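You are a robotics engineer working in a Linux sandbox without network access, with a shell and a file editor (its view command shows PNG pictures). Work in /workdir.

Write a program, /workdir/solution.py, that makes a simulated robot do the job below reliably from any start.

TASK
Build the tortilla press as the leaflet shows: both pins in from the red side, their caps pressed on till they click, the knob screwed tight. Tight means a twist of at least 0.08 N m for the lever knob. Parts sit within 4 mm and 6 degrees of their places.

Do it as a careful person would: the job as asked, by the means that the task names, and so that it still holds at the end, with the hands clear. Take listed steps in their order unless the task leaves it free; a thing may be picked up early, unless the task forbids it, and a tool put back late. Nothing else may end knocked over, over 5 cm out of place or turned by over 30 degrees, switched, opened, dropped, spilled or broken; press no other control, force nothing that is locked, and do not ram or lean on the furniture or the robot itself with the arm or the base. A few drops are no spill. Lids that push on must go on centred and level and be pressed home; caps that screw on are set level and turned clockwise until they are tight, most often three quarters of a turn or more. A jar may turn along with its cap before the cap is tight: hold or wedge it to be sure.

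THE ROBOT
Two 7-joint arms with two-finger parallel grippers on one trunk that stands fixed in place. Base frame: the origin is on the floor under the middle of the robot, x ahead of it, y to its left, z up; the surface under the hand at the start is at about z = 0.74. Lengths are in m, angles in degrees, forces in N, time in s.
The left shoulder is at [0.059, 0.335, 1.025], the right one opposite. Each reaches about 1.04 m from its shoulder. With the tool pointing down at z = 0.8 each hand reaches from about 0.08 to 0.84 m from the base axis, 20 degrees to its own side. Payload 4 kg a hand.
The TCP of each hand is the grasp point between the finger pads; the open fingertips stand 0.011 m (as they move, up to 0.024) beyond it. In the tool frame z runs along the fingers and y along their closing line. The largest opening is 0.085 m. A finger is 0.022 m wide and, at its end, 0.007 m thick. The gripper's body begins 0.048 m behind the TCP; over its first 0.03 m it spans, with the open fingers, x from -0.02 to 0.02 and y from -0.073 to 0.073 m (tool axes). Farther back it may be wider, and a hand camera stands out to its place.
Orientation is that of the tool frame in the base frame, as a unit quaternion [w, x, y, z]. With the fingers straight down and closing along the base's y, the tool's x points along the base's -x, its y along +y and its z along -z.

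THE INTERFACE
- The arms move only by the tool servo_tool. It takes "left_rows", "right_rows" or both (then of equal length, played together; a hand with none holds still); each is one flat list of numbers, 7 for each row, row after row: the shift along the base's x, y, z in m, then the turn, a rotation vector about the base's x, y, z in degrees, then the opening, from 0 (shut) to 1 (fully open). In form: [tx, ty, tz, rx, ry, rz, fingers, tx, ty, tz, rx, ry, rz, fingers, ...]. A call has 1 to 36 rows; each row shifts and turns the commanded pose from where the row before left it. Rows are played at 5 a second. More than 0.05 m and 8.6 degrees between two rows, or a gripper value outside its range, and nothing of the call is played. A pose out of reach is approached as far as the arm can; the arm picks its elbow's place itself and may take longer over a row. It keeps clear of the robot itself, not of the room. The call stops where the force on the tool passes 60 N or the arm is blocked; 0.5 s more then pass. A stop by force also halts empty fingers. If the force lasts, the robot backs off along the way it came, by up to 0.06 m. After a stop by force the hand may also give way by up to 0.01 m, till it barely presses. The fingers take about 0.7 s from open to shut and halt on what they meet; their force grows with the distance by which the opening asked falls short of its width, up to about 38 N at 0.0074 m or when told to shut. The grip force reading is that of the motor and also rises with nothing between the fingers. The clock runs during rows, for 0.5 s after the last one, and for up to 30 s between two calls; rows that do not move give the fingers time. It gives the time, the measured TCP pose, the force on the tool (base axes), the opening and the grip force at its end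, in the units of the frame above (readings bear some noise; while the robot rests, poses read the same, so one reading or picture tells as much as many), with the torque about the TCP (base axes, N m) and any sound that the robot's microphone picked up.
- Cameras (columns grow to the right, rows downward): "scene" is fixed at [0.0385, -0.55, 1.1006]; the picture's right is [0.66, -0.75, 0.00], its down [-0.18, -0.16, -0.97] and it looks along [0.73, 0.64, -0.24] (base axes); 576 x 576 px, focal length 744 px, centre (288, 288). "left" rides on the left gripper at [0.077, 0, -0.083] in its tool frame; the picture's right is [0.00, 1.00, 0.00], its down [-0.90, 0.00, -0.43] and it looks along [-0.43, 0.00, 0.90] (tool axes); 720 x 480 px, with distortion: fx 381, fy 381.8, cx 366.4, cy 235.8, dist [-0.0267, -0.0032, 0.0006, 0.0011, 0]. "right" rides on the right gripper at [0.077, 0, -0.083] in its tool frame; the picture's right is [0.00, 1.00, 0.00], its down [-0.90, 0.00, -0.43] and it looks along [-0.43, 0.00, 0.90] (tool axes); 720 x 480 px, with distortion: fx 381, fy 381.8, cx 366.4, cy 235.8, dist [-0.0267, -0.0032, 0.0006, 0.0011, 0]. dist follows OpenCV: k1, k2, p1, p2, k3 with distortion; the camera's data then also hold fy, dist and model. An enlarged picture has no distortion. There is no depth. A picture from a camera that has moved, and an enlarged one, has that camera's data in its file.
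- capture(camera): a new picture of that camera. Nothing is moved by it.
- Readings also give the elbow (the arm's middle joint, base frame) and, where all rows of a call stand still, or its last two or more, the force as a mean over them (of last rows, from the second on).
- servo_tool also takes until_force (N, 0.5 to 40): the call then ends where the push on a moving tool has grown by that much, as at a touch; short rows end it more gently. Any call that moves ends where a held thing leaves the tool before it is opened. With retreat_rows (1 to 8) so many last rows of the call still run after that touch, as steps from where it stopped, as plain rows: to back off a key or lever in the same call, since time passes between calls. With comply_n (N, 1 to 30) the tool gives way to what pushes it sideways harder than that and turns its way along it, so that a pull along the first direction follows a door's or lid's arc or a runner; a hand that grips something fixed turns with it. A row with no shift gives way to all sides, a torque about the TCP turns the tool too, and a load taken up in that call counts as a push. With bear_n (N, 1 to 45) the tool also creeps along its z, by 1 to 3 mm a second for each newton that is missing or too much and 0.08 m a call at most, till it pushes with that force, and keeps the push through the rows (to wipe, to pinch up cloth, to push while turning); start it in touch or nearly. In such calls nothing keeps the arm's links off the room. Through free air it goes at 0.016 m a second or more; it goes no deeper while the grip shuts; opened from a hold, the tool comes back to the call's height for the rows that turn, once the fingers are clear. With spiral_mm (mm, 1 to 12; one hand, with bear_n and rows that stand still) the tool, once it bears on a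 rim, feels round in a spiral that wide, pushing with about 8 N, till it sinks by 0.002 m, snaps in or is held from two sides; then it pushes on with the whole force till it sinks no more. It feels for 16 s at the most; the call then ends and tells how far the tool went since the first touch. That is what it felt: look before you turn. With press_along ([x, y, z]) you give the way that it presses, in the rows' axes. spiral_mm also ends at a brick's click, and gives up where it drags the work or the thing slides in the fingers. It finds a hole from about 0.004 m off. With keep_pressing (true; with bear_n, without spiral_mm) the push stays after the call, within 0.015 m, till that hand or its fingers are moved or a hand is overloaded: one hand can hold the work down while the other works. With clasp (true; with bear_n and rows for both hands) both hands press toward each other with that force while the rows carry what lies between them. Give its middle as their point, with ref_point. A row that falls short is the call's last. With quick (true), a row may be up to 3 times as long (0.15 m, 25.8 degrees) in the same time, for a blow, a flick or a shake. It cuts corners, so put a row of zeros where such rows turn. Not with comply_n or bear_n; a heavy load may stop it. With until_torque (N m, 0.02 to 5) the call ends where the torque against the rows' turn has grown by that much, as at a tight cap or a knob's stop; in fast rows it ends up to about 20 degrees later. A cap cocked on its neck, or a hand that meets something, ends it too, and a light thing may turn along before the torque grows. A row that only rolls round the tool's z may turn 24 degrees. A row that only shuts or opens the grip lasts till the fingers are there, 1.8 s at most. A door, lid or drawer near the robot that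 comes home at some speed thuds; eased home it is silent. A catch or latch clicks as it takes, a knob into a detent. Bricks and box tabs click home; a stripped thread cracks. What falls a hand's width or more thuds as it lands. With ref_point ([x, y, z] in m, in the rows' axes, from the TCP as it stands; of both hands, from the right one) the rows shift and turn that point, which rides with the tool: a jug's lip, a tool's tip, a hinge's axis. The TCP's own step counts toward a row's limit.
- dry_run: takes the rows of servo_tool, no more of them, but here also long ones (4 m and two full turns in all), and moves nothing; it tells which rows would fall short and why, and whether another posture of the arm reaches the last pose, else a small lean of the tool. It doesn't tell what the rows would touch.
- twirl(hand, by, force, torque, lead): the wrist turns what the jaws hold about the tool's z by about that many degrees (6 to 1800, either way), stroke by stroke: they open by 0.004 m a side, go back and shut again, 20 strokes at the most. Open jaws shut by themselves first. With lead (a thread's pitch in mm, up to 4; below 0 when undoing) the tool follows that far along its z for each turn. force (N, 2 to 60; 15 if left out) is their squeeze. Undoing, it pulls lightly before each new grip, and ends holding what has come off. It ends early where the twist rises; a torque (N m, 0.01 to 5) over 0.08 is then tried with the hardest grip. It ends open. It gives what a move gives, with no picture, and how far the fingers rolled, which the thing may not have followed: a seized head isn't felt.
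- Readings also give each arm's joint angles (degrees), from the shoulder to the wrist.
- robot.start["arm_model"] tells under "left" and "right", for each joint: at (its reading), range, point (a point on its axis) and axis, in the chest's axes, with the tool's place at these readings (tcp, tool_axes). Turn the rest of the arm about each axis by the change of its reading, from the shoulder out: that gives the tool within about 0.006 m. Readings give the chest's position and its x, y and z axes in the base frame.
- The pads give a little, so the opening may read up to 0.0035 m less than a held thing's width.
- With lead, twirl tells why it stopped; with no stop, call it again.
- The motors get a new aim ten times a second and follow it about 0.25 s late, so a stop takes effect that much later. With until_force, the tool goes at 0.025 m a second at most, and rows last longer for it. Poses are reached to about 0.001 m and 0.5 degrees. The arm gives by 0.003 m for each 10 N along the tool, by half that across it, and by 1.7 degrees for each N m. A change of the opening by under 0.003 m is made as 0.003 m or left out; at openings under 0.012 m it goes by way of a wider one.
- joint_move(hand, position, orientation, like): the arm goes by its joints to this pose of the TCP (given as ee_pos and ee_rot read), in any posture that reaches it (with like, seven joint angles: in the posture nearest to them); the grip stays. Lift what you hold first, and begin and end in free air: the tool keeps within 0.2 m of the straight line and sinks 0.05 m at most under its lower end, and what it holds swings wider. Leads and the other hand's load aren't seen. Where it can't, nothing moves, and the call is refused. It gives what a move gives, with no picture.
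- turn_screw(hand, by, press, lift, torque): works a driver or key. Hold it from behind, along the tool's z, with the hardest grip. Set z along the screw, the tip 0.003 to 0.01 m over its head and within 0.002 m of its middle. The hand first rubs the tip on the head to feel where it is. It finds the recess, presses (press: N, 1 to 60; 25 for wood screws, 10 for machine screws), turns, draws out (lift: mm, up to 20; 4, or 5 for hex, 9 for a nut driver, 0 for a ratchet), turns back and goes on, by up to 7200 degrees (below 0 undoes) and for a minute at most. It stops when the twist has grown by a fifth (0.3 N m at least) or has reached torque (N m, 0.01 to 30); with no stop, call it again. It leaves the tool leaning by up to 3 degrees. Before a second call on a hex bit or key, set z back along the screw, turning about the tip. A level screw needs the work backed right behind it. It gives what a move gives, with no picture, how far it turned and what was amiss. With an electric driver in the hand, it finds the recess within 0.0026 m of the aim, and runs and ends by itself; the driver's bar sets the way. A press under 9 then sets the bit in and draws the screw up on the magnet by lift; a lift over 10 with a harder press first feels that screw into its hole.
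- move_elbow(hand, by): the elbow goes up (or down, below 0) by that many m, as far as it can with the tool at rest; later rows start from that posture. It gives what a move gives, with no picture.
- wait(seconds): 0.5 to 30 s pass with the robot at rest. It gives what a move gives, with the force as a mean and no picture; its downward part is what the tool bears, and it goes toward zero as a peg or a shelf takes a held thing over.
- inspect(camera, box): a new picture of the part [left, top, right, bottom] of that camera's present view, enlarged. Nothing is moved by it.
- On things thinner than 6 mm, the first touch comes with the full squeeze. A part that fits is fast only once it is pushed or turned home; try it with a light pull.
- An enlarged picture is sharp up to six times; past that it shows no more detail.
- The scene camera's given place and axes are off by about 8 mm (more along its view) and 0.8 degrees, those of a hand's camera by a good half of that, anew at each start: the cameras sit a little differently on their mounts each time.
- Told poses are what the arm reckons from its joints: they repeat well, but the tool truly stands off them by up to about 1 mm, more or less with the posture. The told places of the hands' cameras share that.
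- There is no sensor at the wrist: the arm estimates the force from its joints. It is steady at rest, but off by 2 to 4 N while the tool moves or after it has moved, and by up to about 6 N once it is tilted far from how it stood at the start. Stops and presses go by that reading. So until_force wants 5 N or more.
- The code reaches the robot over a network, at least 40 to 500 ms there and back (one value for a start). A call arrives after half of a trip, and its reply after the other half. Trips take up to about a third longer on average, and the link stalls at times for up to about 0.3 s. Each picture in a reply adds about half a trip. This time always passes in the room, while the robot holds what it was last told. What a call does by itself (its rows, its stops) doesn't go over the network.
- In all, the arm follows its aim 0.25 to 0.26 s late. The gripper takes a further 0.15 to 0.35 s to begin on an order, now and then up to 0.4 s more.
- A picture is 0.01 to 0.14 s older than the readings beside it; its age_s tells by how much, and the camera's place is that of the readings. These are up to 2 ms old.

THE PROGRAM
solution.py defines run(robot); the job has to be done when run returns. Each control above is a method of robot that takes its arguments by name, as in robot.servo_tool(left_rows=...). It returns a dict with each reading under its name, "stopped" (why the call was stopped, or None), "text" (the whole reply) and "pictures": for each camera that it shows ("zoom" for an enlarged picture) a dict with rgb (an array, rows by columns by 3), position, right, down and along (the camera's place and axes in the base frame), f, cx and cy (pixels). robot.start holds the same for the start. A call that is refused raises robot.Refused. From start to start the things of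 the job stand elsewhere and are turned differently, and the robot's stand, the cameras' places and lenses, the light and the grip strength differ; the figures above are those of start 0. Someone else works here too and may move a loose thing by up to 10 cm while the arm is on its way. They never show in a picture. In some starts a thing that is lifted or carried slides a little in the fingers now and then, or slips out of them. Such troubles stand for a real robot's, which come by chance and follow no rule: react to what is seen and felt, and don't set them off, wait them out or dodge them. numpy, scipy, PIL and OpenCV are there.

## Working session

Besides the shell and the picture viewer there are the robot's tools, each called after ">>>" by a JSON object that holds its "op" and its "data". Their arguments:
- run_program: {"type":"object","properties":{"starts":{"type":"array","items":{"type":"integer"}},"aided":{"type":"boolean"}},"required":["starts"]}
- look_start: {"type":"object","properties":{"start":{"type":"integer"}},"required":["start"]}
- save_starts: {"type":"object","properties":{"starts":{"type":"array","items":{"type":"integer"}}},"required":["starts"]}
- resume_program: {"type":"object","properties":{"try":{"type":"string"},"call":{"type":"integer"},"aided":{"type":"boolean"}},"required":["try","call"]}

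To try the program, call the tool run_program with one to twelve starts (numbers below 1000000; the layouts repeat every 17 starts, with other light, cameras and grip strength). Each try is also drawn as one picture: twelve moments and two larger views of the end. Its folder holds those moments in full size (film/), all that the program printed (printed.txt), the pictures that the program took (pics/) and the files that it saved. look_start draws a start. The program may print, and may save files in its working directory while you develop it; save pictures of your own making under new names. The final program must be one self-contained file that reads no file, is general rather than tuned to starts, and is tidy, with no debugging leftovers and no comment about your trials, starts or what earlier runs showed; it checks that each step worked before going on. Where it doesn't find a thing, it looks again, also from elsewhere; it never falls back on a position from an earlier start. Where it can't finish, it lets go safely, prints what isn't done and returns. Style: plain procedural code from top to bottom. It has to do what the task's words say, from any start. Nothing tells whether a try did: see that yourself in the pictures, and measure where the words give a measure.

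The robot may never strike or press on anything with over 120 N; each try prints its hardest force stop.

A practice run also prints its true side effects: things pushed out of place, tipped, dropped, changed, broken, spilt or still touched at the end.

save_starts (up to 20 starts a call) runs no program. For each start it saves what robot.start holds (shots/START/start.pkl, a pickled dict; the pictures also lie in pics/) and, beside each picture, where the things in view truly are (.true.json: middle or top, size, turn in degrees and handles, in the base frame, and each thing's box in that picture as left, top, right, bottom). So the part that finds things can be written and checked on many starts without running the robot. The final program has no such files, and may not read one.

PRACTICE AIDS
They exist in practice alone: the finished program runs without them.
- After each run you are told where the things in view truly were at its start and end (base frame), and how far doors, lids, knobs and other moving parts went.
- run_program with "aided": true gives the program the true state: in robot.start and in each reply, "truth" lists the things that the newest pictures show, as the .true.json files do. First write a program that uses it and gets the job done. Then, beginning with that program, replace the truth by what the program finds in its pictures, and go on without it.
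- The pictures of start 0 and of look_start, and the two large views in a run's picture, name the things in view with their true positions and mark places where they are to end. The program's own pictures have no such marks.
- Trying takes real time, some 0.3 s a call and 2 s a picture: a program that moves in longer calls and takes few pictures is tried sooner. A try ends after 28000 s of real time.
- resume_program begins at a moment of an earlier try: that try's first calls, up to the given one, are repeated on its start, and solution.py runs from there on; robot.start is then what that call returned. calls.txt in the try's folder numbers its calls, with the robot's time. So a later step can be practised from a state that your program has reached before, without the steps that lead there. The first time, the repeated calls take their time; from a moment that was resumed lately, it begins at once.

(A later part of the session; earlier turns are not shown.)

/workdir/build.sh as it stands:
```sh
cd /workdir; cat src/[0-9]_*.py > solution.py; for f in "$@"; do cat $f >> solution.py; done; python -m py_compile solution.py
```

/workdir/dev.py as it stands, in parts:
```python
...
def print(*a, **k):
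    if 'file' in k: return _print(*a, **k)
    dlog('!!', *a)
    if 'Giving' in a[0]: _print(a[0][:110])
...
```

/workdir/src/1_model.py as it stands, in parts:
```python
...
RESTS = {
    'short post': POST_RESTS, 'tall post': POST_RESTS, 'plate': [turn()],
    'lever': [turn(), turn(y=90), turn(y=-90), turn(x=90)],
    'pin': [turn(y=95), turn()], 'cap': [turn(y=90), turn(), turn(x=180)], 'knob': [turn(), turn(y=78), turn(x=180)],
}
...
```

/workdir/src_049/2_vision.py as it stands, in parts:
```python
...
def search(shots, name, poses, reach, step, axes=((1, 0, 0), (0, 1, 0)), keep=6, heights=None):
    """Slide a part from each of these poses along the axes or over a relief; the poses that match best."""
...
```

```bash
cd /workdir && grep -n "^!!\|== mount" runs/050_start66/dev.txt; awk '/== mount knob/{f=1} f' runs/050_start66/dev.txt | head -70 | cut -c1-200; cat slipstat.py | head -40
```

```text
45:== mount pin 2 after call 538
139:== mount cap 2 after call 596
206:== mount knob after call 644
221:!! Starting afresh, as the knob slipped out of the left hand.
664:!! Trying again, as the knob is not found again.
== mount knob after call 644
    plan knob left 31 pick [580.6, -44.6, 779.1] z [-0. -0. -1.] to PLACE z [-0.01 -0.   -1.  ]
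  [645] 1178s l [717.2, 151.8, 999.1] F[-1.3, 1.1, -0.8] w42.8
  [646] 1183s l [575.5, -41.0, 999.4] F[-2.4, 0.9, 1.8] w42.8 q[35, 50, -1, 38, 1, 92, 12]
  [647] 1186s l [580.2, -44.3, 830.3] F[-2.5, 0.5, 0.7] w42.8
  [648] inspect left
    settle knob 0.87 at [581.8, -46.6, 747.8, -0.0, 0.0, -0.0]
  [649] 1187s l [581.7, -46.7, 814.9] F[-2.9, 0.0, 1.6] w42.8
  [650] 1189s l [581.6, -46.3, 777.5] F[-1.8, -0.5, 2.8] w42.8
    feel left 0.4
  [651] capture left
    settle knob 0.95 at [582.3, -46.7, 747.8, -0.0, 0.0, 0.0]
  [652] 1191s l [581.5, -46.2, 777.4] F[-3.1, -0.7, 3.2] w30.8
  [653] 1193s l [581.7, -46.3, 801.0] F[-1.8, -0.7, 0.4] w30.8
  [654] 1196s l [629.8, 45.6, 907.0] F[-1.8, 1.4, 1.2] w0.0 q[26, 52, -2, 51, 2, 78, 21] heard: thud stopped in row 13 (left hand): the held thing left the tool; the commanded pose is now the measured
!! Starting afresh, as the knob slipped out of the left hand.
  [655] 1197s l [630.0, 45.8, 937.4] F[-2.2, -0.2, -0.7] w0.0 heard: thud
  [656] 1198s r [418.0, -500.8, 1029.6] F[-0.9, -1.1, -0.1] w26.8
  [657] 1200s r [419.8, -500.2, 999.8] F[0.8, -1.4, 0.0] w26.8
  [658] 1201s l [613.2, 54.2, 1030.8] F[-1.4, 0.3, -0.2] w84.8
  [659] 1205s l [544.7, 44.4, 1033.0] F[-0.7, 1.1, -0.3] w84.8 q[49, 20, 12, 92, 20, 46, -50]
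  [660] 1207s l [544.0, 44.6, 954.3] F[-2.1, -0.4, 0.3] w84.8
  [661] capture left
  [662] 1208s l [543.6, 44.8, 1031.9] F[0.7, -0.8, -0.9] w84.8
  [663] 1215s l [571.6, 202.7, 1032.5] F[-2.6, 0.4, -1.5] w84.8 q[-59, 60, -83, 101, 8, 36, 65]
  [664] 1217s l [571.4, 202.5, 887.1] F[-2.2, 1.2, -0.6] w84.8
  [665] capture left
  [666] 1219s l [571.0, 202.6, 1032.9] F[-2.7, -0.3, -1.2] w84.8
  [667] 1225s l [419.8, 499.8, 1032.7] F[0.3, -1.3, 0.8] w84.8 q[10, -4, 47, 120, -23, 41, 53]
  [668] 1226s l [419.8, 500.6, 999.8] F[-0.9, -1.5, 2.9] w84.8
  [669] 1228s r [419.5, -500.5, 1032.5] F[0.5, -2.2, -1.1] w84.8
  [670] 1233s r [516.8, -91.2, 1032.4] F[-0.5, -1.1, 0.1] w84.8 q[-34, 24, -49, 132, 51, -31, -13]
  [671] 1236s r [516.8, -91.1, 868.6] F[-0.8, -0.8, 1.2] w84.8
  [672] capture right
    settle base 0.9 at [711.3, 69.0, 773.7, -0.0, 0.0, -0.1]
    settle holder 0.91 at [681.1, -181.6, 747.8, -0.0, 0.0, -0.0]
    settle knob 0.02 at [629.4, 44.1, 878.1, -2.0, 1.1, -0.2]
    settle knob 0.04 at [469.9, 100.1, 743.6, 0.7, -2.9, -9.1]
    hunt knob 60 0 6 cpu 37
    settle knob 0.07 at [645.6, 15.4, 825.3, -81.4, 107.2, 42.9]
    hunt knob 60 14 8 cpu 42
    settle knob 0.07 at [643.0, 89.6, 833.9, 82.3, 123.2, -25.0]
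    hunt knob 60 28 7 cpu 48
    settle knob 0.03 at [646.8, 54.7, 804.7, 31.2, 84.1, -101.7]
    hunt knob 60 42 8 cpu 53
    settle knob 0.05 at [644.1, 63.3, 829.6, -118.3, 76.5, 16.8]
    hunt knob 60 0 6 cpu 56
    hunt knob 60 0 3 cpu 58
    hunt knob 60 0 4 cpu 60
    hunt knob 60 0 6 cpu 62
    hunt knob 60 0 2 cpu 64
    hunt knob 60 0 8 cpu 66
    hunt knob 60 0 8 cpu 68
    hunt knob 60 0 8 cpu 70
    settle knob 0.34 at [826.8, 195.4, 751.2, 87.6, 9.3, -111.1]
    hunt knob 60 14 5 cpu 76
    hunt knob 60 14 7 cpu 81
    hunt knob 60 14 5 cpu 86
    hunt knob 60 14 5 cpu 90
    hunt knob 60 14 8 cpu 95
    hunt knob 60 14 3 cpu 99
    hunt knob 60 14 8 cpu 104
    hunt knob 60 14 4 cpu 109
    settle knob 0.25 at [827.7, 174.5, 752.4, -85.1, 43.6, 120.5]
    hunt knob 60 28 5 cpu 115
    hunt knob 60 28 8 cpu 120
    hunt knob 60 28 7 cpu 124
    hunt knob 60 28 3 cpu 129
    hunt knob 60 28 7 cpu 134
    hunt knob 60 28 8 cpu 138
import glob,re,collections,numpy as np
K=lambda n:n.rstrip(' 12')
car=collections.Counter(); slip=collections.defaultdict(list); slide=collections.defaultdict(list); perrun={}
for f in sorted(glob.glob('runs/0[23]*/dev.txt')):
    t=open(f).read(); r=f.split('/')[1]
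    if int(r[:3]) not in (23,24,25,26,27,28,29,31,37) or 'INJECT' in t: continue
    L=t.split('\n'); first=None; ev=[]
    for i,l in enumerate(L):
        m=re.match(r'\s+plan (.+?) (left|right) ',l)
        if m: first=m.group(1); car[K(first)]+=1; prev=np.zeros(6)
        m=re.match(r'\s+joint (.+?) inhand (\[.*?\])',l)
        if m:
            v=np.array(eval(m.group(2)))
            if np.linalg.norm((v-prev)[:3])>2.6 or np.abs((v-prev)[3:]).max()>5: slide[K(m.group(1))].append((r,(v-prev).round(1).tolist())); ev.append('slide '+m.group(1))
            prev=v
        m=re.search(r'!! Starting afresh, as the (.+?) slipped',l)
        if m:
            slip[K(m.group(1))].append((r,re.sub(r'F\[.*?\]|q\[.*?\]','',L[i-1])[:100],re.sub(r'F\[.*','',L[i-2])[-30:])); ev.append('SLIP '+m.group(1))
    perrun[r]=ev
print(len(perrun),dict(car))
for k in car:
    print('==',k,'slips',len(slip[k]),'slides',len(slide[k]))
    for x in slip[k]: print('   SLIP',*x)
    for x in slide[k]: print('   slide',*x)
```

```bash
cd /workdir && cat > slip2.py <<'EOF'
import glob,re,collections
K=lambda n:n.rstrip(' 12')
car=collections.Counter(); out=collections.defaultdict(list)
for f in sorted(glob.glob('runs/0[2-5]*/dev.txt')):
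    r=f.split('/')[1]
    if int(r[:3])<23: continue
    L=open(f).read().split('\n')
    for i,l in enumerate(L):
        m=re.match(r'\s+plan (.+?) (left|right) ',l)
        if m: car[K(m.group(1))]+=1
        m=re.search(r'!! Starting afresh, as the (.+?) slipped',l)
        if m:
            inj=any('INJECTED' in x for x in L[i-3:i])
            n=m.group(1); res='LOST'
            for x in L[i:]:
                if x.startswith('    confirm '+n+' True'): res=re.search(r'at (\[.*?\])',x).group(1) if ' at ' in x else x; break
            out[K(n)].append((inj,r,re.search(r'\[[-\d., ]+\] F',L[i-1]).group(0)[:-2] if re.search(r'\[[-\d., ]+\] F',L[i-1]) else '',res))
for k in car:
    nat=[x for x in out[k] if not x[0]]; inj=[x for x in out[k] if x[0]]
    print('==',k,'carries',car[k],'natural',len(nat),'lost',sum(x[3]=='LOST' for x in nat),'| injected',len(inj),'lost',sum(x[3]=='LOST' for x in inj))
    if k in('knob','pin','cap'):
        for x in out[k]:
            if k=='knob' or not x[0] or x[3]=='LOST': print('   ',*x)
EOF
python slip2.py
```

```text
== short post carries 221 natural 1 lost 0 | injected 9 lost 0
== tall post carries 216 natural 2 lost 0 | injected 7 lost 1
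== plate carries 132 natural 6 lost 0 | injected 4 lost 0
== pin carries 247 natural 14 lost 2 | injected 22 lost 2
    False 023_start18 [549.9, -124.0, 800.7] [585.5, -119.4, 769.5, -0.3, 89.3, 0.4]
    False 023_start26 [558.7, -165.8, 851.6] [628.8, -208.5, 762.3, -83.2, 59.2, 63.4]
    False 025_start37 [557.9, -128.6, 811.8] [578.2, -126.8, 769.2, 0.5, 89.7, -0.5]
    False 025_start37 [557.2, -121.4, 835.5] [577.5, -127.5, 769.2, -0.7, 89.7, 0.7]
    False 025_start39 [562.1, -84.5, 835.0] [584.5, -104.6, 757.7, -4.8, 95.2, -13.8]
    False 030_start48 [560.5, 1.3, 835.1] LOST
    False 042_start56 [552.7, -159.0, 810.5] [586.0, -154.1, 779.0, 28.5, 106.4, -14.8]
    False 042_start66 [561.0, -124.9, 850.4] [615.0, -143.2, 762.4, 15.0, 93.8, 4.4]
    False 042_start66 [595.8, -119.7, 851.4] [633.5, -143.9, 762.1, 3.3, 95.0, -3.0]
    False 044_start81 [560.2, -165.1, 850.9] [540.4, -172.6, 752.9, -1.6, 69.8, -7.6]
    False 044_start82 [563.7, -50.8, 852.1] [582.3, -67.7, 756.7, 5.4, 94.9, -5.0]
    False 045_start67 [561.7, -127.2, 835.1] [583.1, -126.6, 769.3, 1.2, 89.4, -1.2]
    True 045_start73 [564.1, -119.3, 851.4] LOST
    True 045_start76 [562.6, 47.8, 834.1] LOST
    False 049_start66 [552.4, 17.7, 833.8] [569.4, -8.6, 760.3, 10.8, 73.2, 11.6]
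    False 049_start66 [559.9, -138.2, 850.9] LOST
== cap carries 345 natural 13 lost 0 | injected 60 lost 4
    False 023_start19 [650.5, -241.6, 872.5] [602.9, -194.8, 762.3, 13.4, 89.3, -13.4]
    False 023_start21 [708.4, -145.6, 884.6] [655.0, -169.9, 767.5, 175.6, 39.5, -0.0]
    False 025_start39 [653.4, -276.6, 813.2] [631.8, -275.5, 761.3, 113.6, -24.1, -114.3]
    True 039_start56 [663.2, -276.1, 942.9] LOST
    True 039_start75 [777.5, -242.8, 867.1] LOST
    True 042_start57 [780.2, -220.7, 867.6] LOST
    False 042_start75 [693.0, -261.2, 800.7] [699.6, -249.9, 769.3, -160.3, -81.8, 0.1]
    False 042_start75 [570.1, 98.2, 988.8] [588.1, 99.0, 746.3, 0.1, 0.0, 105.0]
    True 044_start80 [656.9, -213.9, 821.8] LOST
    False 044_start81 [637.9, -75.4, 838.1] [782.3, -73.2, 757.5, -70.8, 68.4, 70.8]
    False 044_start82 [641.8, 51.6, 894.6] [615.6, 55.6, 764.7, -130.7, 121.3, -2.7]
    False 044_start86 [780.4, -169.0, 814.2] [746.8, -109.0, 773.7, -36.0, 83.3, -1.0]
    False 045_start72 [731.7, -186.8, 822.0] [682.9, -196.3, 751.2, -0.0, 0.0, -127.8]
    False 045_start72 [664.5, 157.1, 1000.9] [562.5, 138.4, 758.0, -14.2, 89.2, 14.2]
    False 049_start57 [719.5, -185.8, 989.5] [739.8, -193.1, 781.3, 150.3, -99.0, 0.0]
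    False 049_start65 [780.9, -39.6, 874.9] [684.3, -64.0, 747.5, -0.0, 0.0, -172.1]
    False 049_start65 [578.3, 105.0, 907.5] [602.7, 58.9, 764.9, -161.8, 77.0, -3.7]
== lever carries 201 natural 4 lost 0 | injected 2 lost 0
== knob carries 122 natural 2 lost 1 | injected 17 lost 1
    True 042_start56 [583.9, -80.6, 908.3] [583.6, -78.6, 748.2, -0.0, 0.1, -0.0]
    True 042_start75 [691.8, 166.0, 908.3] [674.6, 136.3, 796.2, 0.0, 0.0, 15.0]
    True 044_start85 [628.5, 35.8, 910.0] [614.5, 19.8, 760.4, -71.5, 52.6, 88.4]
    False 044_start86 [580.3, -45.3, 882.9] [582.4, -54.7, 758.8, 4.5, 78.3, -25.4]
    True 044_start88 [615.6, 18.1, 909.4] [602.2, -5.5, 750.5, -0.0, 0.1, -0.1]
    True 045_start67 [586.7, -52.8, 908.0] [627.9, 52.8, 759.5, 80.5, 36.7, -88.4]
    True 045_start68 [583.5, -47.6, 891.4] [625.7, -152.3, 766.7, -85.1, 40.4, 105.4]
    True 045_start70 [618.1, 26.0, 908.5] [611.1, -2.7, 759.3, 64.4, 48.7, -48.4]
    True 045_start71 [579.9, -53.3, 891.4] [578.6, -53.1, 748.2, -0.0, 0.0, -6.2]
    True 045_start72 [580.4, -44.8, 889.9] [586.6, -45.6, 759.0, -1.3, 77.9, 2.0]
    True 045_start75 [641.9, 70.5, 907.9] [626.9, 75.2, 765.0, 80.5, -75.6, -96.8]
    True 045_start77 [626.0, 43.7, 908.0] [610.7, 16.9, 748.9, 0.5, -0.4, -100.1]
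    True 049_start58 [580.7, -45.7, 908.0] [580.4, -45.3, 747.9, -0.0, 0.0, 6.0]
    True 049_start59 [695.2, 146.7, 907.9] [670.3, 17.1, 804.0, -76.1, 27.3, 57.4]
    True 049_start60 [581.2, -46.1, 855.1] [579.4, -45.3, 747.6, -0.0, -0.0, 6.0]
    True 049_start61 [583.4, -62.5, 872.4] [581.4, -59.8, 747.5, 0.0, 0.0, 2.8]
    True 049_start64 [641.2, 59.5, 909.3] LOST
    True 049_start65 [580.6, -45.8, 908.4] [580.2, -80.8, 758.3, -6.3, 78.4, -32.3]
    False 050_start66 [629.8, 45.6, 907.0] LOST
```

```bash
cd /workdir && cat mixdrops.py
cp -r src src_051 && sh build.sh dev.py mixdrops.py
```

```text
DROPS = {'short post 1': 0.15, 'short post 2': 0.15, 'tall post 1': 0.15, 'tall post 2': 0.15, 'plate': 0.15, 'lever': 0.2, 'cap 1': 0.7, 'cap 2': 0.7, 'pin 1': 0.3, 'pin 2': 0.3, 'knob': 0.5}
```

>>> {"op": "run_program", "data": {"starts": [17,18,19,20,21,22,23,24,25,26,27,28]}}

```text
start 17: the program ran to its end; ended at 2099 s after 810 calls; force stops 0; side effects: none; picture: runs/051_start17/film.png
truly, at the start (base frame, m): press base middle [0.712, 0.07, 0.761], turned -89.0 degrees; short press post middle [0.785, -0.129, 0.785], turned -89.0 degrees; short press post middle [0.73, -0.13, 0.785], turned -89.0 degrees; tall press post middle [0.786, -0.209, 0.8], turned -89.0 degrees; tall press post middle [0.731, -0.21, 0.8], turned -89.0 degrees; press plate middle [0.724, 0.327, 0.772], turned -89.0 degrees; press lever middle [0.59, 0.28, 0.766], turned -89.0 degrees; hinge pin middle [0.615, -0.122, 0.77], turned -89.0 degrees; hinge pin middle [0.616, -0.177, 0.77], turned -89.0 degrees; pin cap middle [0.656, -0.242, 0.768], turned -89.0 degrees; pin cap middle [0.591, -0.242, 0.768], turned -89.0 degrees; lever knob middle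 [0.584, -0.047, 0.766], turned -89.0 degrees; parts holder middle [0.686, -0.18, 0.76], turned -89.0 degrees; press kit board middle [0.682, 0.07, 0.744], turned -89.0 degrees
truly, at the end (base frame, m): press base middle [0.713, 0.07, 0.761], turned -89.0 degrees; short press post middle [0.733, 0.168, 0.789], turned 91.0 degrees; short press post middle [0.691, 0.168, 0.789], turned -89.0 degrees; tall press post middle [0.736, -0.028, 0.804], turned -89.0 degrees; tall press post middle [0.693, -0.028, 0.804], turned -90.0 degrees; press plate middle [0.714, 0.092, 0.798], turned -89.0 degrees; press lever middle [0.714, 0.088, 0.84], turned -89.0 degrees; hinge pin middle [0.711, 0.168, 0.807], turned -89.0 degrees; hinge pin middle [0.714, -0.028, 0.834], turned -89.0 degrees; pin cap middle [0.754, -0.027, 0.834], turned -89.0 degrees; pin cap middle [0.751, 0.169, 0.807], turned 91.0 degrees; lever knob middle [0.713, 0.202, 0.864], turned -90.0 degrees

start 18: the program ran to its end; ended at 2201 s after 926 calls; force stops 0; side effects: none; picture: runs/051_start18/film.png
truly, at the start (base frame, m): press base middle [0.71, 0.07, 0.761], turned -90.0 degrees; short press post middle [0.78, -0.13, 0.785], turned -90.0 degrees; short press post middle [0.725, -0.13, 0.785], turned -90.0 degrees; tall press post middle [0.78, -0.21, 0.8], turned -90.0 degrees; tall press post middle [0.725, -0.21, 0.8], turned -90.0 degrees; press plate middle [0.725, 0.326, 0.772], turned -90.0 degrees; press lever middle [0.59, 0.282, 0.766], turned -90.0 degrees; hinge pin middle [0.61, -0.121, 0.77], turned -90.0 degrees; hinge pin middle [0.61, -0.176, 0.77], turned -90.0 degrees; pin cap middle [0.649, -0.241, 0.768], turned -90.0 degrees;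 pin cap middle [0.584, -0.241, 0.768], turned -90.0 degrees; lever knob middle [0.58, -0.045, 0.766], turned -90.0 degrees; parts holder middle [0.68, -0.18, 0.76], turned -90.0 degrees; press kit board middle [0.68, 0.07, 0.744], turned -90.0 degrees
truly, at the end (base frame, m): press base middle [0.71, 0.07, 0.761], turned -90.0 degrees; short press post middle [0.731, 0.168, 0.789], turned -90.0 degrees; short press post middle [0.689, 0.168, 0.789], turned -91.0 degrees; tall press post middle [0.731, -0.028, 0.804], turned -91.0 degrees; tall press post middle [0.689, -0.028, 0.804], turned -91.0 degrees; press plate middle [0.711, 0.091, 0.798], turned -90.0 degrees; press lever middle [0.711, 0.086, 0.84], turned -90.0 degrees; hinge pin middle [0.71, 0.168, 0.807], turned -91.0 degrees; hinge pin middle [0.71, -0.028, 0.833], turned -90.0 degrees; pin cap middle [0.75, -0.028, 0.833], turned 90.0 degrees; pin cap middle [0.75, 0.168, 0.807], turned 89.0 degrees; lever knob middle [0.711, 0.201, 0.864], turned -91.0 degrees

start 19: the program ran to its end; ended at 1391 s after 592 calls; force stops 0; side effects: none; picture: runs/051_start19/film.png
truly, at the start (base frame, m): press base middle [0.71, 0.07, 0.761], turned -90.0 degrees; short press post middle [0.78, -0.13, 0.785], turned -90.0 degrees; short press post middle [0.725, -0.13, 0.785], turned -90.0 degrees; tall press post middle [0.78, -0.21, 0.8], turned -90.0 degrees; tall press post middle [0.725, -0.21, 0.8], turned -90.0 degrees; press plate middle [0.725, 0.326, 0.772], turned -90.0 degrees; press lever middle [0.59, 0.282, 0.766], turned -90.0 degrees; hinge pin middle [0.61, -0.121, 0.77], turned -90.0 degrees; hinge pin middle [0.61, -0.176, 0.77], turned -90.0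 degrees; pin cap middle [0.649, -0.241, 0.768], turned -90.0 degrees; pin cap middle [0.584, -0.241, 0.768], turned -90.0 degrees; lever knob middle [0.58, -0.045, 0.766], turned -90.0 degrees; parts holder middle [0.68, -0.18, 0.76], turned -90.0 degrees; press kit board middle [0.68, 0.07, 0.744], turned -90.0 degrees
truly, at the end (base frame, m): press base middle [0.71, 0.07, 0.761], turned -90.0 degrees; short press post middle [0.731, 0.168, 0.789], turned -90.0 degrees; short press post middle [0.689, 0.168, 0.789], turned -90.0 degrees; tall press post middle [0.731, -0.028, 0.804], turned -90.0 degrees; tall press post middle [0.689, -0.028, 0.804], turned -90.0 degrees; press plate middle [0.71, 0.091, 0.798], turned -90.0 degrees; press lever middle [0.712, 0.087, 0.84], turned -90.0 degrees; hinge pin middle [0.711, 0.168, 0.807], turned -91.0 degrees; hinge pin middle [0.71, -0.028, 0.833], turned -90.0 degrees; pin cap middle [0.75, -0.028, 0.833], turned -90.0 degrees; pin cap middle [0.751, 0.167, 0.807], turned -91.0 degrees; lever knob middle [0.712, 0.202, 0.864], turned 159.0 degrees

start 20: the program ran to its end; ended at 942 s after 322 calls; force stops 0; side effects: none; picture: runs/051_start20/film.png
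truly, at the start (base frame, m): press base middle [0.708, 0.062, 0.761], turned -90.0 degrees; short press post middle [0.779, -0.138, 0.785], turned -90.0 degrees; short press post middle [0.724, -0.138, 0.785], turned -90.0 degrees; tall press post middle [0.779, -0.218, 0.8], turned -90.0 degrees; tall press post middle [0.724, -0.218, 0.8], turned -90.0 degrees; press plate middle [0.723, 0.318, 0.772], turned -90.0 degrees; press lever middle [0.588, 0.273, 0.766], turned -90.0 degrees; hinge pin middle [0.609, -0.129, 0.77], turned -90.0 degrees; hinge pin middle [0.609, -0.184, 0.77], turned -90.0 degrees; pin cap middle [0.648, -0.249, 0.768], turned -90.0 degrees; pin cap middle [0.583, -0.249, 0.768], turned -90.0 degrees; lever knob middle [0.578, -0.054, 0.766], turned -90.0 degrees; parts holder middle [0.679, -0.188, 0.76], turned -90.0 degrees; press kit board middle [0.678, 0.062, 0.744], turned -90.0 degrees
truly, at the end (base frame, m): press base middle [0.708, 0.062, 0.761], turned -90.0 degrees; short press post middle [0.729, 0.16, 0.789], turned -90.0 degrees; short press post middle [0.687, 0.16, 0.789], turned -89.0 degrees; tall press post middle [0.73, -0.036, 0.804], turned -89.0 degrees; tall press post middle [0.718, -0.209, 0.805], turned -91.0 degrees; press plate middle [0.723, 0.318, 0.772], turned -90.0 degrees; press lever middle [0.588, 0.273, 0.766], turned -90.0 degrees; hinge pin middle [0.609, -0.129, 0.77], turned -90.0 degrees; hinge pin middle [0.609, -0.184, 0.77], turned -90.0 degrees; pin cap middle [0.648, -0.249, 0.768], turned -90.0 degrees; pin cap middle [0.583, -0.249, 0.768], turned -90.0 degrees; lever knob middle [0.578, -0.054, 0.766], turned -90.0 degrees; press kit board middle [0.678, 0.062, 0.744], turned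 -90.0 degrees; press leaflet middle [0.944, 0.019, 0.873], turned -94.0 degrees; parts holder middle [0.679, -0.188, 0.76], turned -90.0 degrees
              ^^^^^^^^^^^^^^^^^^^^^^^^^^
RuntimeError: the tall post 2 is not found again

start 21: the program ran to its end; ended at 1679 s after 745 calls; force stops 0; side effects: none; picture: runs/051_start21/film.png
truly, at the start (base frame, m): press base middle [0.71, 0.07, 0.761], turned -90.0 degrees; short press post middle [0.78, -0.13, 0.785], turned -90.0 degrees; short press post middle [0.725, -0.13, 0.785], turned -90.0 degrees; tall press post middle [0.78, -0.21, 0.8], turned -90.0 degrees; tall press post middle [0.725, -0.21, 0.8], turned -90.0 degrees; press plate middle [0.725, 0.326, 0.772], turned -90.0 degrees; press lever middle [0.59, 0.282, 0.766], turned -90.0 degrees; hinge pin middle [0.61, -0.121, 0.77], turned -90.0 degrees; hinge pin middle [0.61, -0.176, 0.77], turned -90.0 degrees; pin cap middle [0.649, -0.241, 0.768], turned -90.0 degrees; pin cap middle [0.584, -0.241, 0.768], turned -90.0 degrees; lever knob middle [0.58, -0.045, 0.766], turned -90.0 degrees; parts holder middle [0.68, -0.18, 0.76], turned -90.0 degrees; press kit board middle [0.68, 0.07, 0.744], turned -90.0 degrees
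truly, at the end (base frame, m): press base middle [0.71, 0.07, 0.761], turned -90.0 degrees; short press post middle [0.731, 0.168, 0.789], turned -90.0 degrees; short press post middle [0.689, 0.168, 0.789], turned -90.0 degrees; tall press post middle [0.731, -0.028, 0.804], turned -90.0 degrees; tall press post middle [0.689, -0.028, 0.804], turned -90.0 degrees; press plate middle [0.71, 0.092, 0.798], turned -90.0 degrees; press lever middle [0.711, 0.086, 0.84], turned -90.0 degrees; hinge pin middle [0.709, 0.168, 0.807], turned -90.0 degrees; hinge pin middle [0.711, -0.029, 0.833], turned -90.0 degrees; pin cap middle [0.751, -0.029, 0.833], turned -90.0 degrees; pin cap middle [0.749, 0.168, 0.807], turned -90.0 degrees; lever knob middle [0.711, 0.201, 0.864], turned -146.0 degrees

start 22: the program ran to its end; ended at 1403 s after 637 calls; force stops 0; side effects: none; picture: runs/051_start22/film.png
truly, at the start (base frame, m): press base middle [0.712, 0.034, 0.761], turned -90.0 degrees; short press post middle [0.782, -0.166, 0.785], turned -90.0 degrees; short press post middle [0.727, -0.166, 0.785], turned -90.0 degrees; tall press post middle [0.782, -0.246, 0.8], turned -90.0 degrees; tall press post middle [0.727, -0.246, 0.8], turned -90.0 degrees; press plate middle [0.727, 0.291, 0.772], turned -90.0 degrees; press lever middle [0.592, 0.246, 0.766], turned -90.0 degrees; hinge pin middle [0.613, -0.157, 0.77], turned -90.0 degrees; hinge pin middle [0.613, -0.212, 0.77], turned -90.0 degrees; pin cap middle [0.651, -0.277, 0.768], turned -90.0 degrees; pin cap middle [0.586, -0.277, 0.768], turned -90.0 degrees; lever knob middle [0.582, -0.081, 0.766], turned -90.0 degrees; press kit board middle [0.682, 0.034, 0.744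], turned -90.0 degrees; parts holder middle [0.682, -0.216, 0.76], turned -90.0 degrees
truly, at the end (base frame, m): press base middle [0.712, 0.034, 0.761], turned -90.0 degrees; short press post middle [0.732, 0.133, 0.789], turned -90.0 degrees; short press post middle [0.691, 0.132, 0.789], turned -90.0 degrees; tall press post middle [0.733, -0.064, 0.804], turned -90.0 degrees; tall press post middle [0.691, -0.064, 0.804], turned -90.0 degrees; press plate middle [0.712, 0.056, 0.798], turned -90.0 degrees; press lever middle [0.712, 0.051, 0.84], turned -90.0 degrees; hinge pin middle [0.712, 0.133, 0.807], turned -90.0 degrees; hinge pin middle [0.712, -0.064, 0.833], turned -90.0 degrees; pin cap middle [0.752, -0.064, 0.833], turned -90.0 degrees; pin cap middle [0.752, 0.133, 0.807], turned -90.0 degrees; lever knob middle [0.712, 0.166, 0.864], turned 135.0 degrees

start 23: the program ran to its end; ended at 1828 s after 759 calls; force stops 0; side effects: none; picture: runs/051_start23/film.png
truly, at the start (base frame, m): press base middle [0.71, 0.07, 0.761], turned -90.0 degrees; short press post middle [0.78, -0.13, 0.785], turned -90.0 degrees; short press post middle [0.725, -0.13, 0.785], turned -90.0 degrees; tall press post middle [0.78, -0.21, 0.8], turned -90.0 degrees; tall press post middle [0.725, -0.21, 0.8], turned -90.0 degrees; press plate middle [0.725, 0.326, 0.772], turned -90.0 degrees; press lever middle [0.59, 0.282, 0.766], turned -90.0 degrees; hinge pin middle [0.61, -0.121, 0.77], turned -90.0 degrees; hinge pin middle [0.61, -0.176, 0.77], turned -90.0 degrees; pin cap middle [0.649, -0.241, 0.768], turned -90.0 degrees; pin cap middle [0.584, -0.241, 0.768], turned -90.0 degrees; lever knob middle [0.58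, -0.045, 0.766], turned -90.0 degrees; parts holder middle [0.68, -0.18, 0.76], turned -90.0 degrees; press kit board middle [0.68, 0.07, 0.744], turned -90.0 degrees
truly, at the end (base frame, m): press base middle [0.71, 0.07, 0.761], turned -90.0 degrees; short press post middle [0.731, 0.168, 0.789], turned -90.0 degrees; short press post middle [0.689, 0.168, 0.789], turned -90.0 degrees; tall press post middle [0.731, -0.028, 0.804], turned -90.0 degrees; tall press post middle [0.689, -0.028, 0.804], turned -90.0 degrees; press plate middle [0.709, 0.092, 0.798], turned -90.0 degrees; press lever middle [0.711, 0.086, 0.84], turned -90.0 degrees; hinge pin middle [0.709, 0.168, 0.807], turned -90.0 degrees; hinge pin middle [0.71, -0.028, 0.833], turned -90.0 degrees; pin cap middle [0.75, -0.028, 0.833], turned -90.0 degrees; pin cap middle [0.749, 0.168, 0.807], turned 90.0 degrees; lever knob middle [0.711, 0.2, 0.864], turned -95.0 degrees

start 24: the program ran to its end; ended at 1825 s after 803 calls; force stops 0; side effects: none; picture: runs/051_start24/film.png
truly, at the start (base frame, m): press base middle [0.71, 0.07, 0.761], turned -90.0 degrees; short press post middle [0.78, -0.13, 0.785], turned -90.0 degrees; short press post middle [0.725, -0.13, 0.785], turned -90.0 degrees; tall press post middle [0.78, -0.21, 0.8], turned -90.0 degrees; tall press post middle [0.725, -0.21, 0.8], turned -90.0 degrees; press plate middle [0.725, 0.326, 0.772], turned -90.0 degrees; press lever middle [0.59, 0.282, 0.766], turned -90.0 degrees; hinge pin middle [0.61, -0.121, 0.77], turned -90.0 degrees; hinge pin middle [0.61, -0.176, 0.77], turned -90.0 degrees; pin cap middle [0.649, -0.241, 0.768], turned -90.0 degrees; pin cap middle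 [0.584, -0.241, 0.768], turned -90.0 degrees; lever knob middle [0.58, -0.045, 0.766], turned -90.0 degrees; desk fan vanes middle [0.206, -0.844, 0.797], turned to 0.0 degrees (shut 0.0, open 180.0)
truly, at the end (base frame, m): press base middle [0.71, 0.07, 0.761], turned -90.0 degrees; short press post middle [0.732, 0.168, 0.789], turned -91.0 degrees; short press post middle [0.69, 0.168, 0.789], turned -90.0 degrees; tall press post middle [0.731, -0.028, 0.804], turned -90.0 degrees; tall press post middle [0.689, -0.028, 0.804], turned -90.0 degrees; press plate middle [0.71, 0.091, 0.798], turned -90.0 degrees; press lever middle [0.71, 0.086, 0.84], turned -90.0 degrees; hinge pin middle [0.71, 0.168, 0.807], turned -90.0 degrees; hinge pin middle [0.71, -0.028, 0.833], turned -90.0 degrees; pin cap middle [0.75, -0.028, 0.833], turned 90.0 degrees; pin cap middle [0.75, 0.168, 0.807], turned -90.0 degrees; lever knob middle [0.71, 0.2, 0.864], turned -107.0 degrees
truly, parts that move: desk fan vanes turns from 0 (shut) to 180 (open) degrees: 0 at the start, 0 to 0 on the way, 0 at the end

start 25: the program ran to its end; ended at 1667 s after 695 calls; force stops 0; side effects: tp knob on the floor; picture: runs/051_start25/film.png
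truly, at the start (base frame, m): press base middle [0.711, 0.047, 0.761], turned -90.0 degrees; short press post middle [0.781, -0.153, 0.785], turned -90.0 degrees; short press post middle [0.726, -0.153, 0.785], turned -90.0 degrees; tall press post middle [0.782, -0.233, 0.8], turned -90.0 degrees; tall press post middle [0.727, -0.233, 0.8], turned -90.0 degrees; press plate middle [0.726, 0.304, 0.772], turned -90.0 degrees; press lever middle [0.591, 0.259, 0.766], turned -90.0 degrees; hinge pin middle [0.612, -0.144, 0.77], turned -90.0 degrees; hinge pin middle [0.612, -0.199, 0.77], turned -90.0 degrees; pin cap middle [0.651, -0.264, 0.768], turned -90.0 degrees; pin cap middle [0.586, -0.264, 0.768], turned -90.0 degrees; lever knob middle [0.581, -0.068, 0.766], turned -90.0 degrees; parts holder middle [0.682, -0.203, 0.76], turned -90.0 degrees; press kit board middle [0.681, 0.047, 0.744], turned -90.0 degrees
truly, at the end (base frame, m): press base middle [0.711, 0.047, 0.761], turned -90.0 degrees; short press post middle [0.732, 0.145, 0.789], turned -90.0 degrees; short press post middle [0.69, 0.145, 0.789], turned -90.0 degrees; tall press post middle [0.732, -0.051, 0.804], turned -90.0 degrees; tall press post middle [0.69, -0.051, 0.804], turned -89.0 degrees; press plate middle [0.712, 0.068, 0.798], turned -90.0 degrees; press lever middle [0.711, 0.063, 0.84], turned -90.0 degrees; hinge pin middle [0.711, 0.145, 0.807], turned -91.0 degrees; hinge pin middle [0.711, -0.051, 0.833], turned 90.0 degrees; pin cap middle [0.751, -0.05, 0.833], turned -90.0 degrees; pin cap middle [0.751, 0.145, 0.807], turned -91.0 degrees; lever knob middle [0.266, 0.47, 0.018], turned -149.0 degrees; press kit board middle [0.681, 0.047, 0.744], turned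 -90.0 degrees; parts holder middle [0.681, -0.203, 0.76], turned -90.0 degrees; press leaflet middle [0.962, 0.03, 0.873], turned -80.0 degrees
                     ^^^^^^^^^^^^^^^^^^^^^^^^^^
RuntimeError: the knob is not found again

start 26: the program ran to its end; ended at 1779 s after 781 calls; force stops 0; side effects: tp knob on the floor; picture: runs/051_start26/film.png
truly, at the start (base frame, m): press base middle [0.71, 0.07, 0.761], turned -90.0 degrees; short press post middle [0.78, -0.13, 0.785], turned -90.0 degrees; short press post middle [0.725, -0.13, 0.785], turned -90.0 degrees; tall press post middle [0.78, -0.21, 0.8], turned -90.0 degrees; tall press post middle [0.725, -0.21, 0.8], turned -90.0 degrees; press plate middle [0.725, 0.326, 0.772], turned -90.0 degrees; press lever middle [0.59, 0.282, 0.766], turned -90.0 degrees; hinge pin middle [0.61, -0.121, 0.77], turned -90.0 degrees; hinge pin middle [0.61, -0.176, 0.77], turned -90.0 degrees; pin cap middle [0.649, -0.241, 0.768], turned -90.0 degrees; pin cap middle [0.584, -0.241, 0.768], turned -90.0 degrees; lever knob middle [0.58, -0.045, 0.766], turned -90.0 degrees; parts holder middle [0.68, -0.18, 0.76], turned -90.0 degrees; press kit board middle [0.68, 0.07, 0.744], turned -90.0 degrees
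truly, at the end (base frame, m): press base middle [0.71, 0.07, 0.761], turned -90.0 degrees; short press post middle [0.689, 0.168, 0.789], turned -90.0 degrees; tall press post middle [0.731, -0.028, 0.804], turned -90.0 degrees; tall press post middle [0.689, -0.028, 0.804], turned -90.0 degrees; press plate middle [0.71, 0.091, 0.798], turned -90.0 degrees; press lever middle [0.711, 0.086, 0.84], turned -90.0 degrees; hinge pin middle [0.709, 0.168, 0.807], turned 90.0 degrees; hinge pin middle [0.71, -0.028, 0.833], turned -90.0 degrees; pin cap middle [0.75, -0.028, 0.833], turned -90.0 degrees; pin cap middle [0.749, 0.168, 0.807], turned -90.0 degrees; lever knob middle [0.072, 0.261, 0.022], turned 177.0 degrees; press kit board middle [0.68, 0.07, 0.744], turned -90.0 degrees; parts holder middle [0.679, -0.181, 0.76], turned -90.0 degrees; press leaflet middle [0.959, 0.158, 0.873], turned -95.0 degrees
                     ^^^^^^^^^^^^^^^^^^^^^^^^^^
RuntimeError: the knob is not found again

start 27: the program ran to its end; ended at 1570 s after 638 calls; force stops 0; side effects: none; picture: runs/051_start27/film.png
truly, at the start (base frame, m): press base middle [0.713, 0.054, 0.761], turned -91.0 degrees; short press post middle [0.781, -0.147, 0.785], turned -91.0 degrees; short press post middle [0.726, -0.146, 0.785], turned -91.0 degrees; tall press post middle [0.78, -0.227, 0.8], turned -91.0 degrees; tall press post middle [0.725, -0.226, 0.8], turned -91.0 degrees; press plate middle [0.73, 0.31, 0.772], turned -91.0 degrees; press lever middle [0.595, 0.267, 0.766], turned -91.0 degrees; hinge pin middle [0.612, -0.136, 0.77], turned -91.0 degrees; hinge pin middle [0.611, -0.191, 0.77], turned -91.0 degrees; pin cap middle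 [0.649, -0.256, 0.768], turned -91.0 degrees; pin cap middle [0.584, -0.256, 0.768], turned -91.0 degrees; lever knob middle [0.582, -0.06, 0.766], turned -91.0 degrees; parts holder middle [0.681, -0.196, 0.76], turned -91.0 degrees; press kit board middle [0.683, 0.054, 0.744], turned -91.0 degrees
truly, at the end (base frame, m): press base middle [0.713, 0.054, 0.761], turned -91.0 degrees; short press post middle [0.735, 0.151, 0.789], turned -91.0 degrees; short press post middle [0.693, 0.152, 0.789], turned -91.0 degrees; tall press post middle [0.733, -0.044, 0.804], turned -91.0 degrees; tall press post middle [0.691, -0.044, 0.804], turned -91.0 degrees; press plate middle [0.714, 0.075, 0.798], turned -91.0 degrees; press lever middle [0.714, 0.071, 0.84], turned -91.0 degrees; hinge pin middle [0.714, 0.151, 0.807], turned -91.0 degrees; hinge pin middle [0.712, -0.044, 0.833], turned -90.0 degrees; pin cap middle [0.752, -0.044, 0.833], turned -90.0 degrees; pin cap middle [0.754, 0.15, 0.807], turned -91.0 degrees; lever knob middle [0.715, 0.185, 0.864], turned -22.0 degrees

start 28: the program ran to its end; ended at 1599 s after 628 calls; force stops 0; side effects: none; picture: runs/051_start28/film.png
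truly, at the start (base frame, m): press base middle [0.71, 0.07, 0.761], turned -90.0 degrees; short press post middle [0.78, -0.13, 0.785], turned -90.0 degrees; short press post middle [0.725, -0.13, 0.785], turned -90.0 degrees; tall press post middle [0.78, -0.21, 0.8], turned -90.0 degrees; tall press post middle [0.725, -0.21, 0.8], turned -90.0 degrees; press plate middle [0.725, 0.326, 0.772], turned -90.0 degrees; press lever middle [0.59, 0.282, 0.766], turned -90.0 degrees; hinge pin middle [0.61, -0.121, 0.77], turned -90.0 degrees; hinge pin middle [0.61, -0.176, 0.77], turned -90.0 degrees; pin cap middle [0.649, -0.241, 0.768], turned -90.0 degrees; pin cap middle [0.584, -0.241, 0.768], turned -90.0 degrees; lever knob middle [0.58, -0.045, 0.766], turned -90.0 degrees; parts holder middle [0.68, -0.18, 0.76], turned -90.0 degrees
truly, at the end (base frame, m): press base middle [0.71, 0.07, 0.761], turned -90.0 degrees; short press post middle [0.731, 0.168, 0.789], turned -90.0 degrees; short press post middle [0.689, 0.168, 0.789], turned -90.0 degrees; tall press post middle [0.731, -0.028, 0.804], turned -90.0 degrees; tall press post middle [0.689, -0.028, 0.804], turned -90.0 degrees; press plate middle [0.709, 0.09, 0.798], turned -90.0 degrees; press lever middle [0.71, 0.086, 0.84], turned -90.0 degrees; hinge pin middle [0.71, 0.167, 0.807], turned -90.0 degrees; hinge pin middle [0.71, -0.028, 0.833], turned -90.0 degrees; pin cap middle [0.75, -0.028, 0.833], turned -90.0 degrees; pin cap middle [0.75, 0.167, 0.807], turned -90.0 degrees; lever knob middle [0.71, 0.201, 0.864], turned -125.0 degrees
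```

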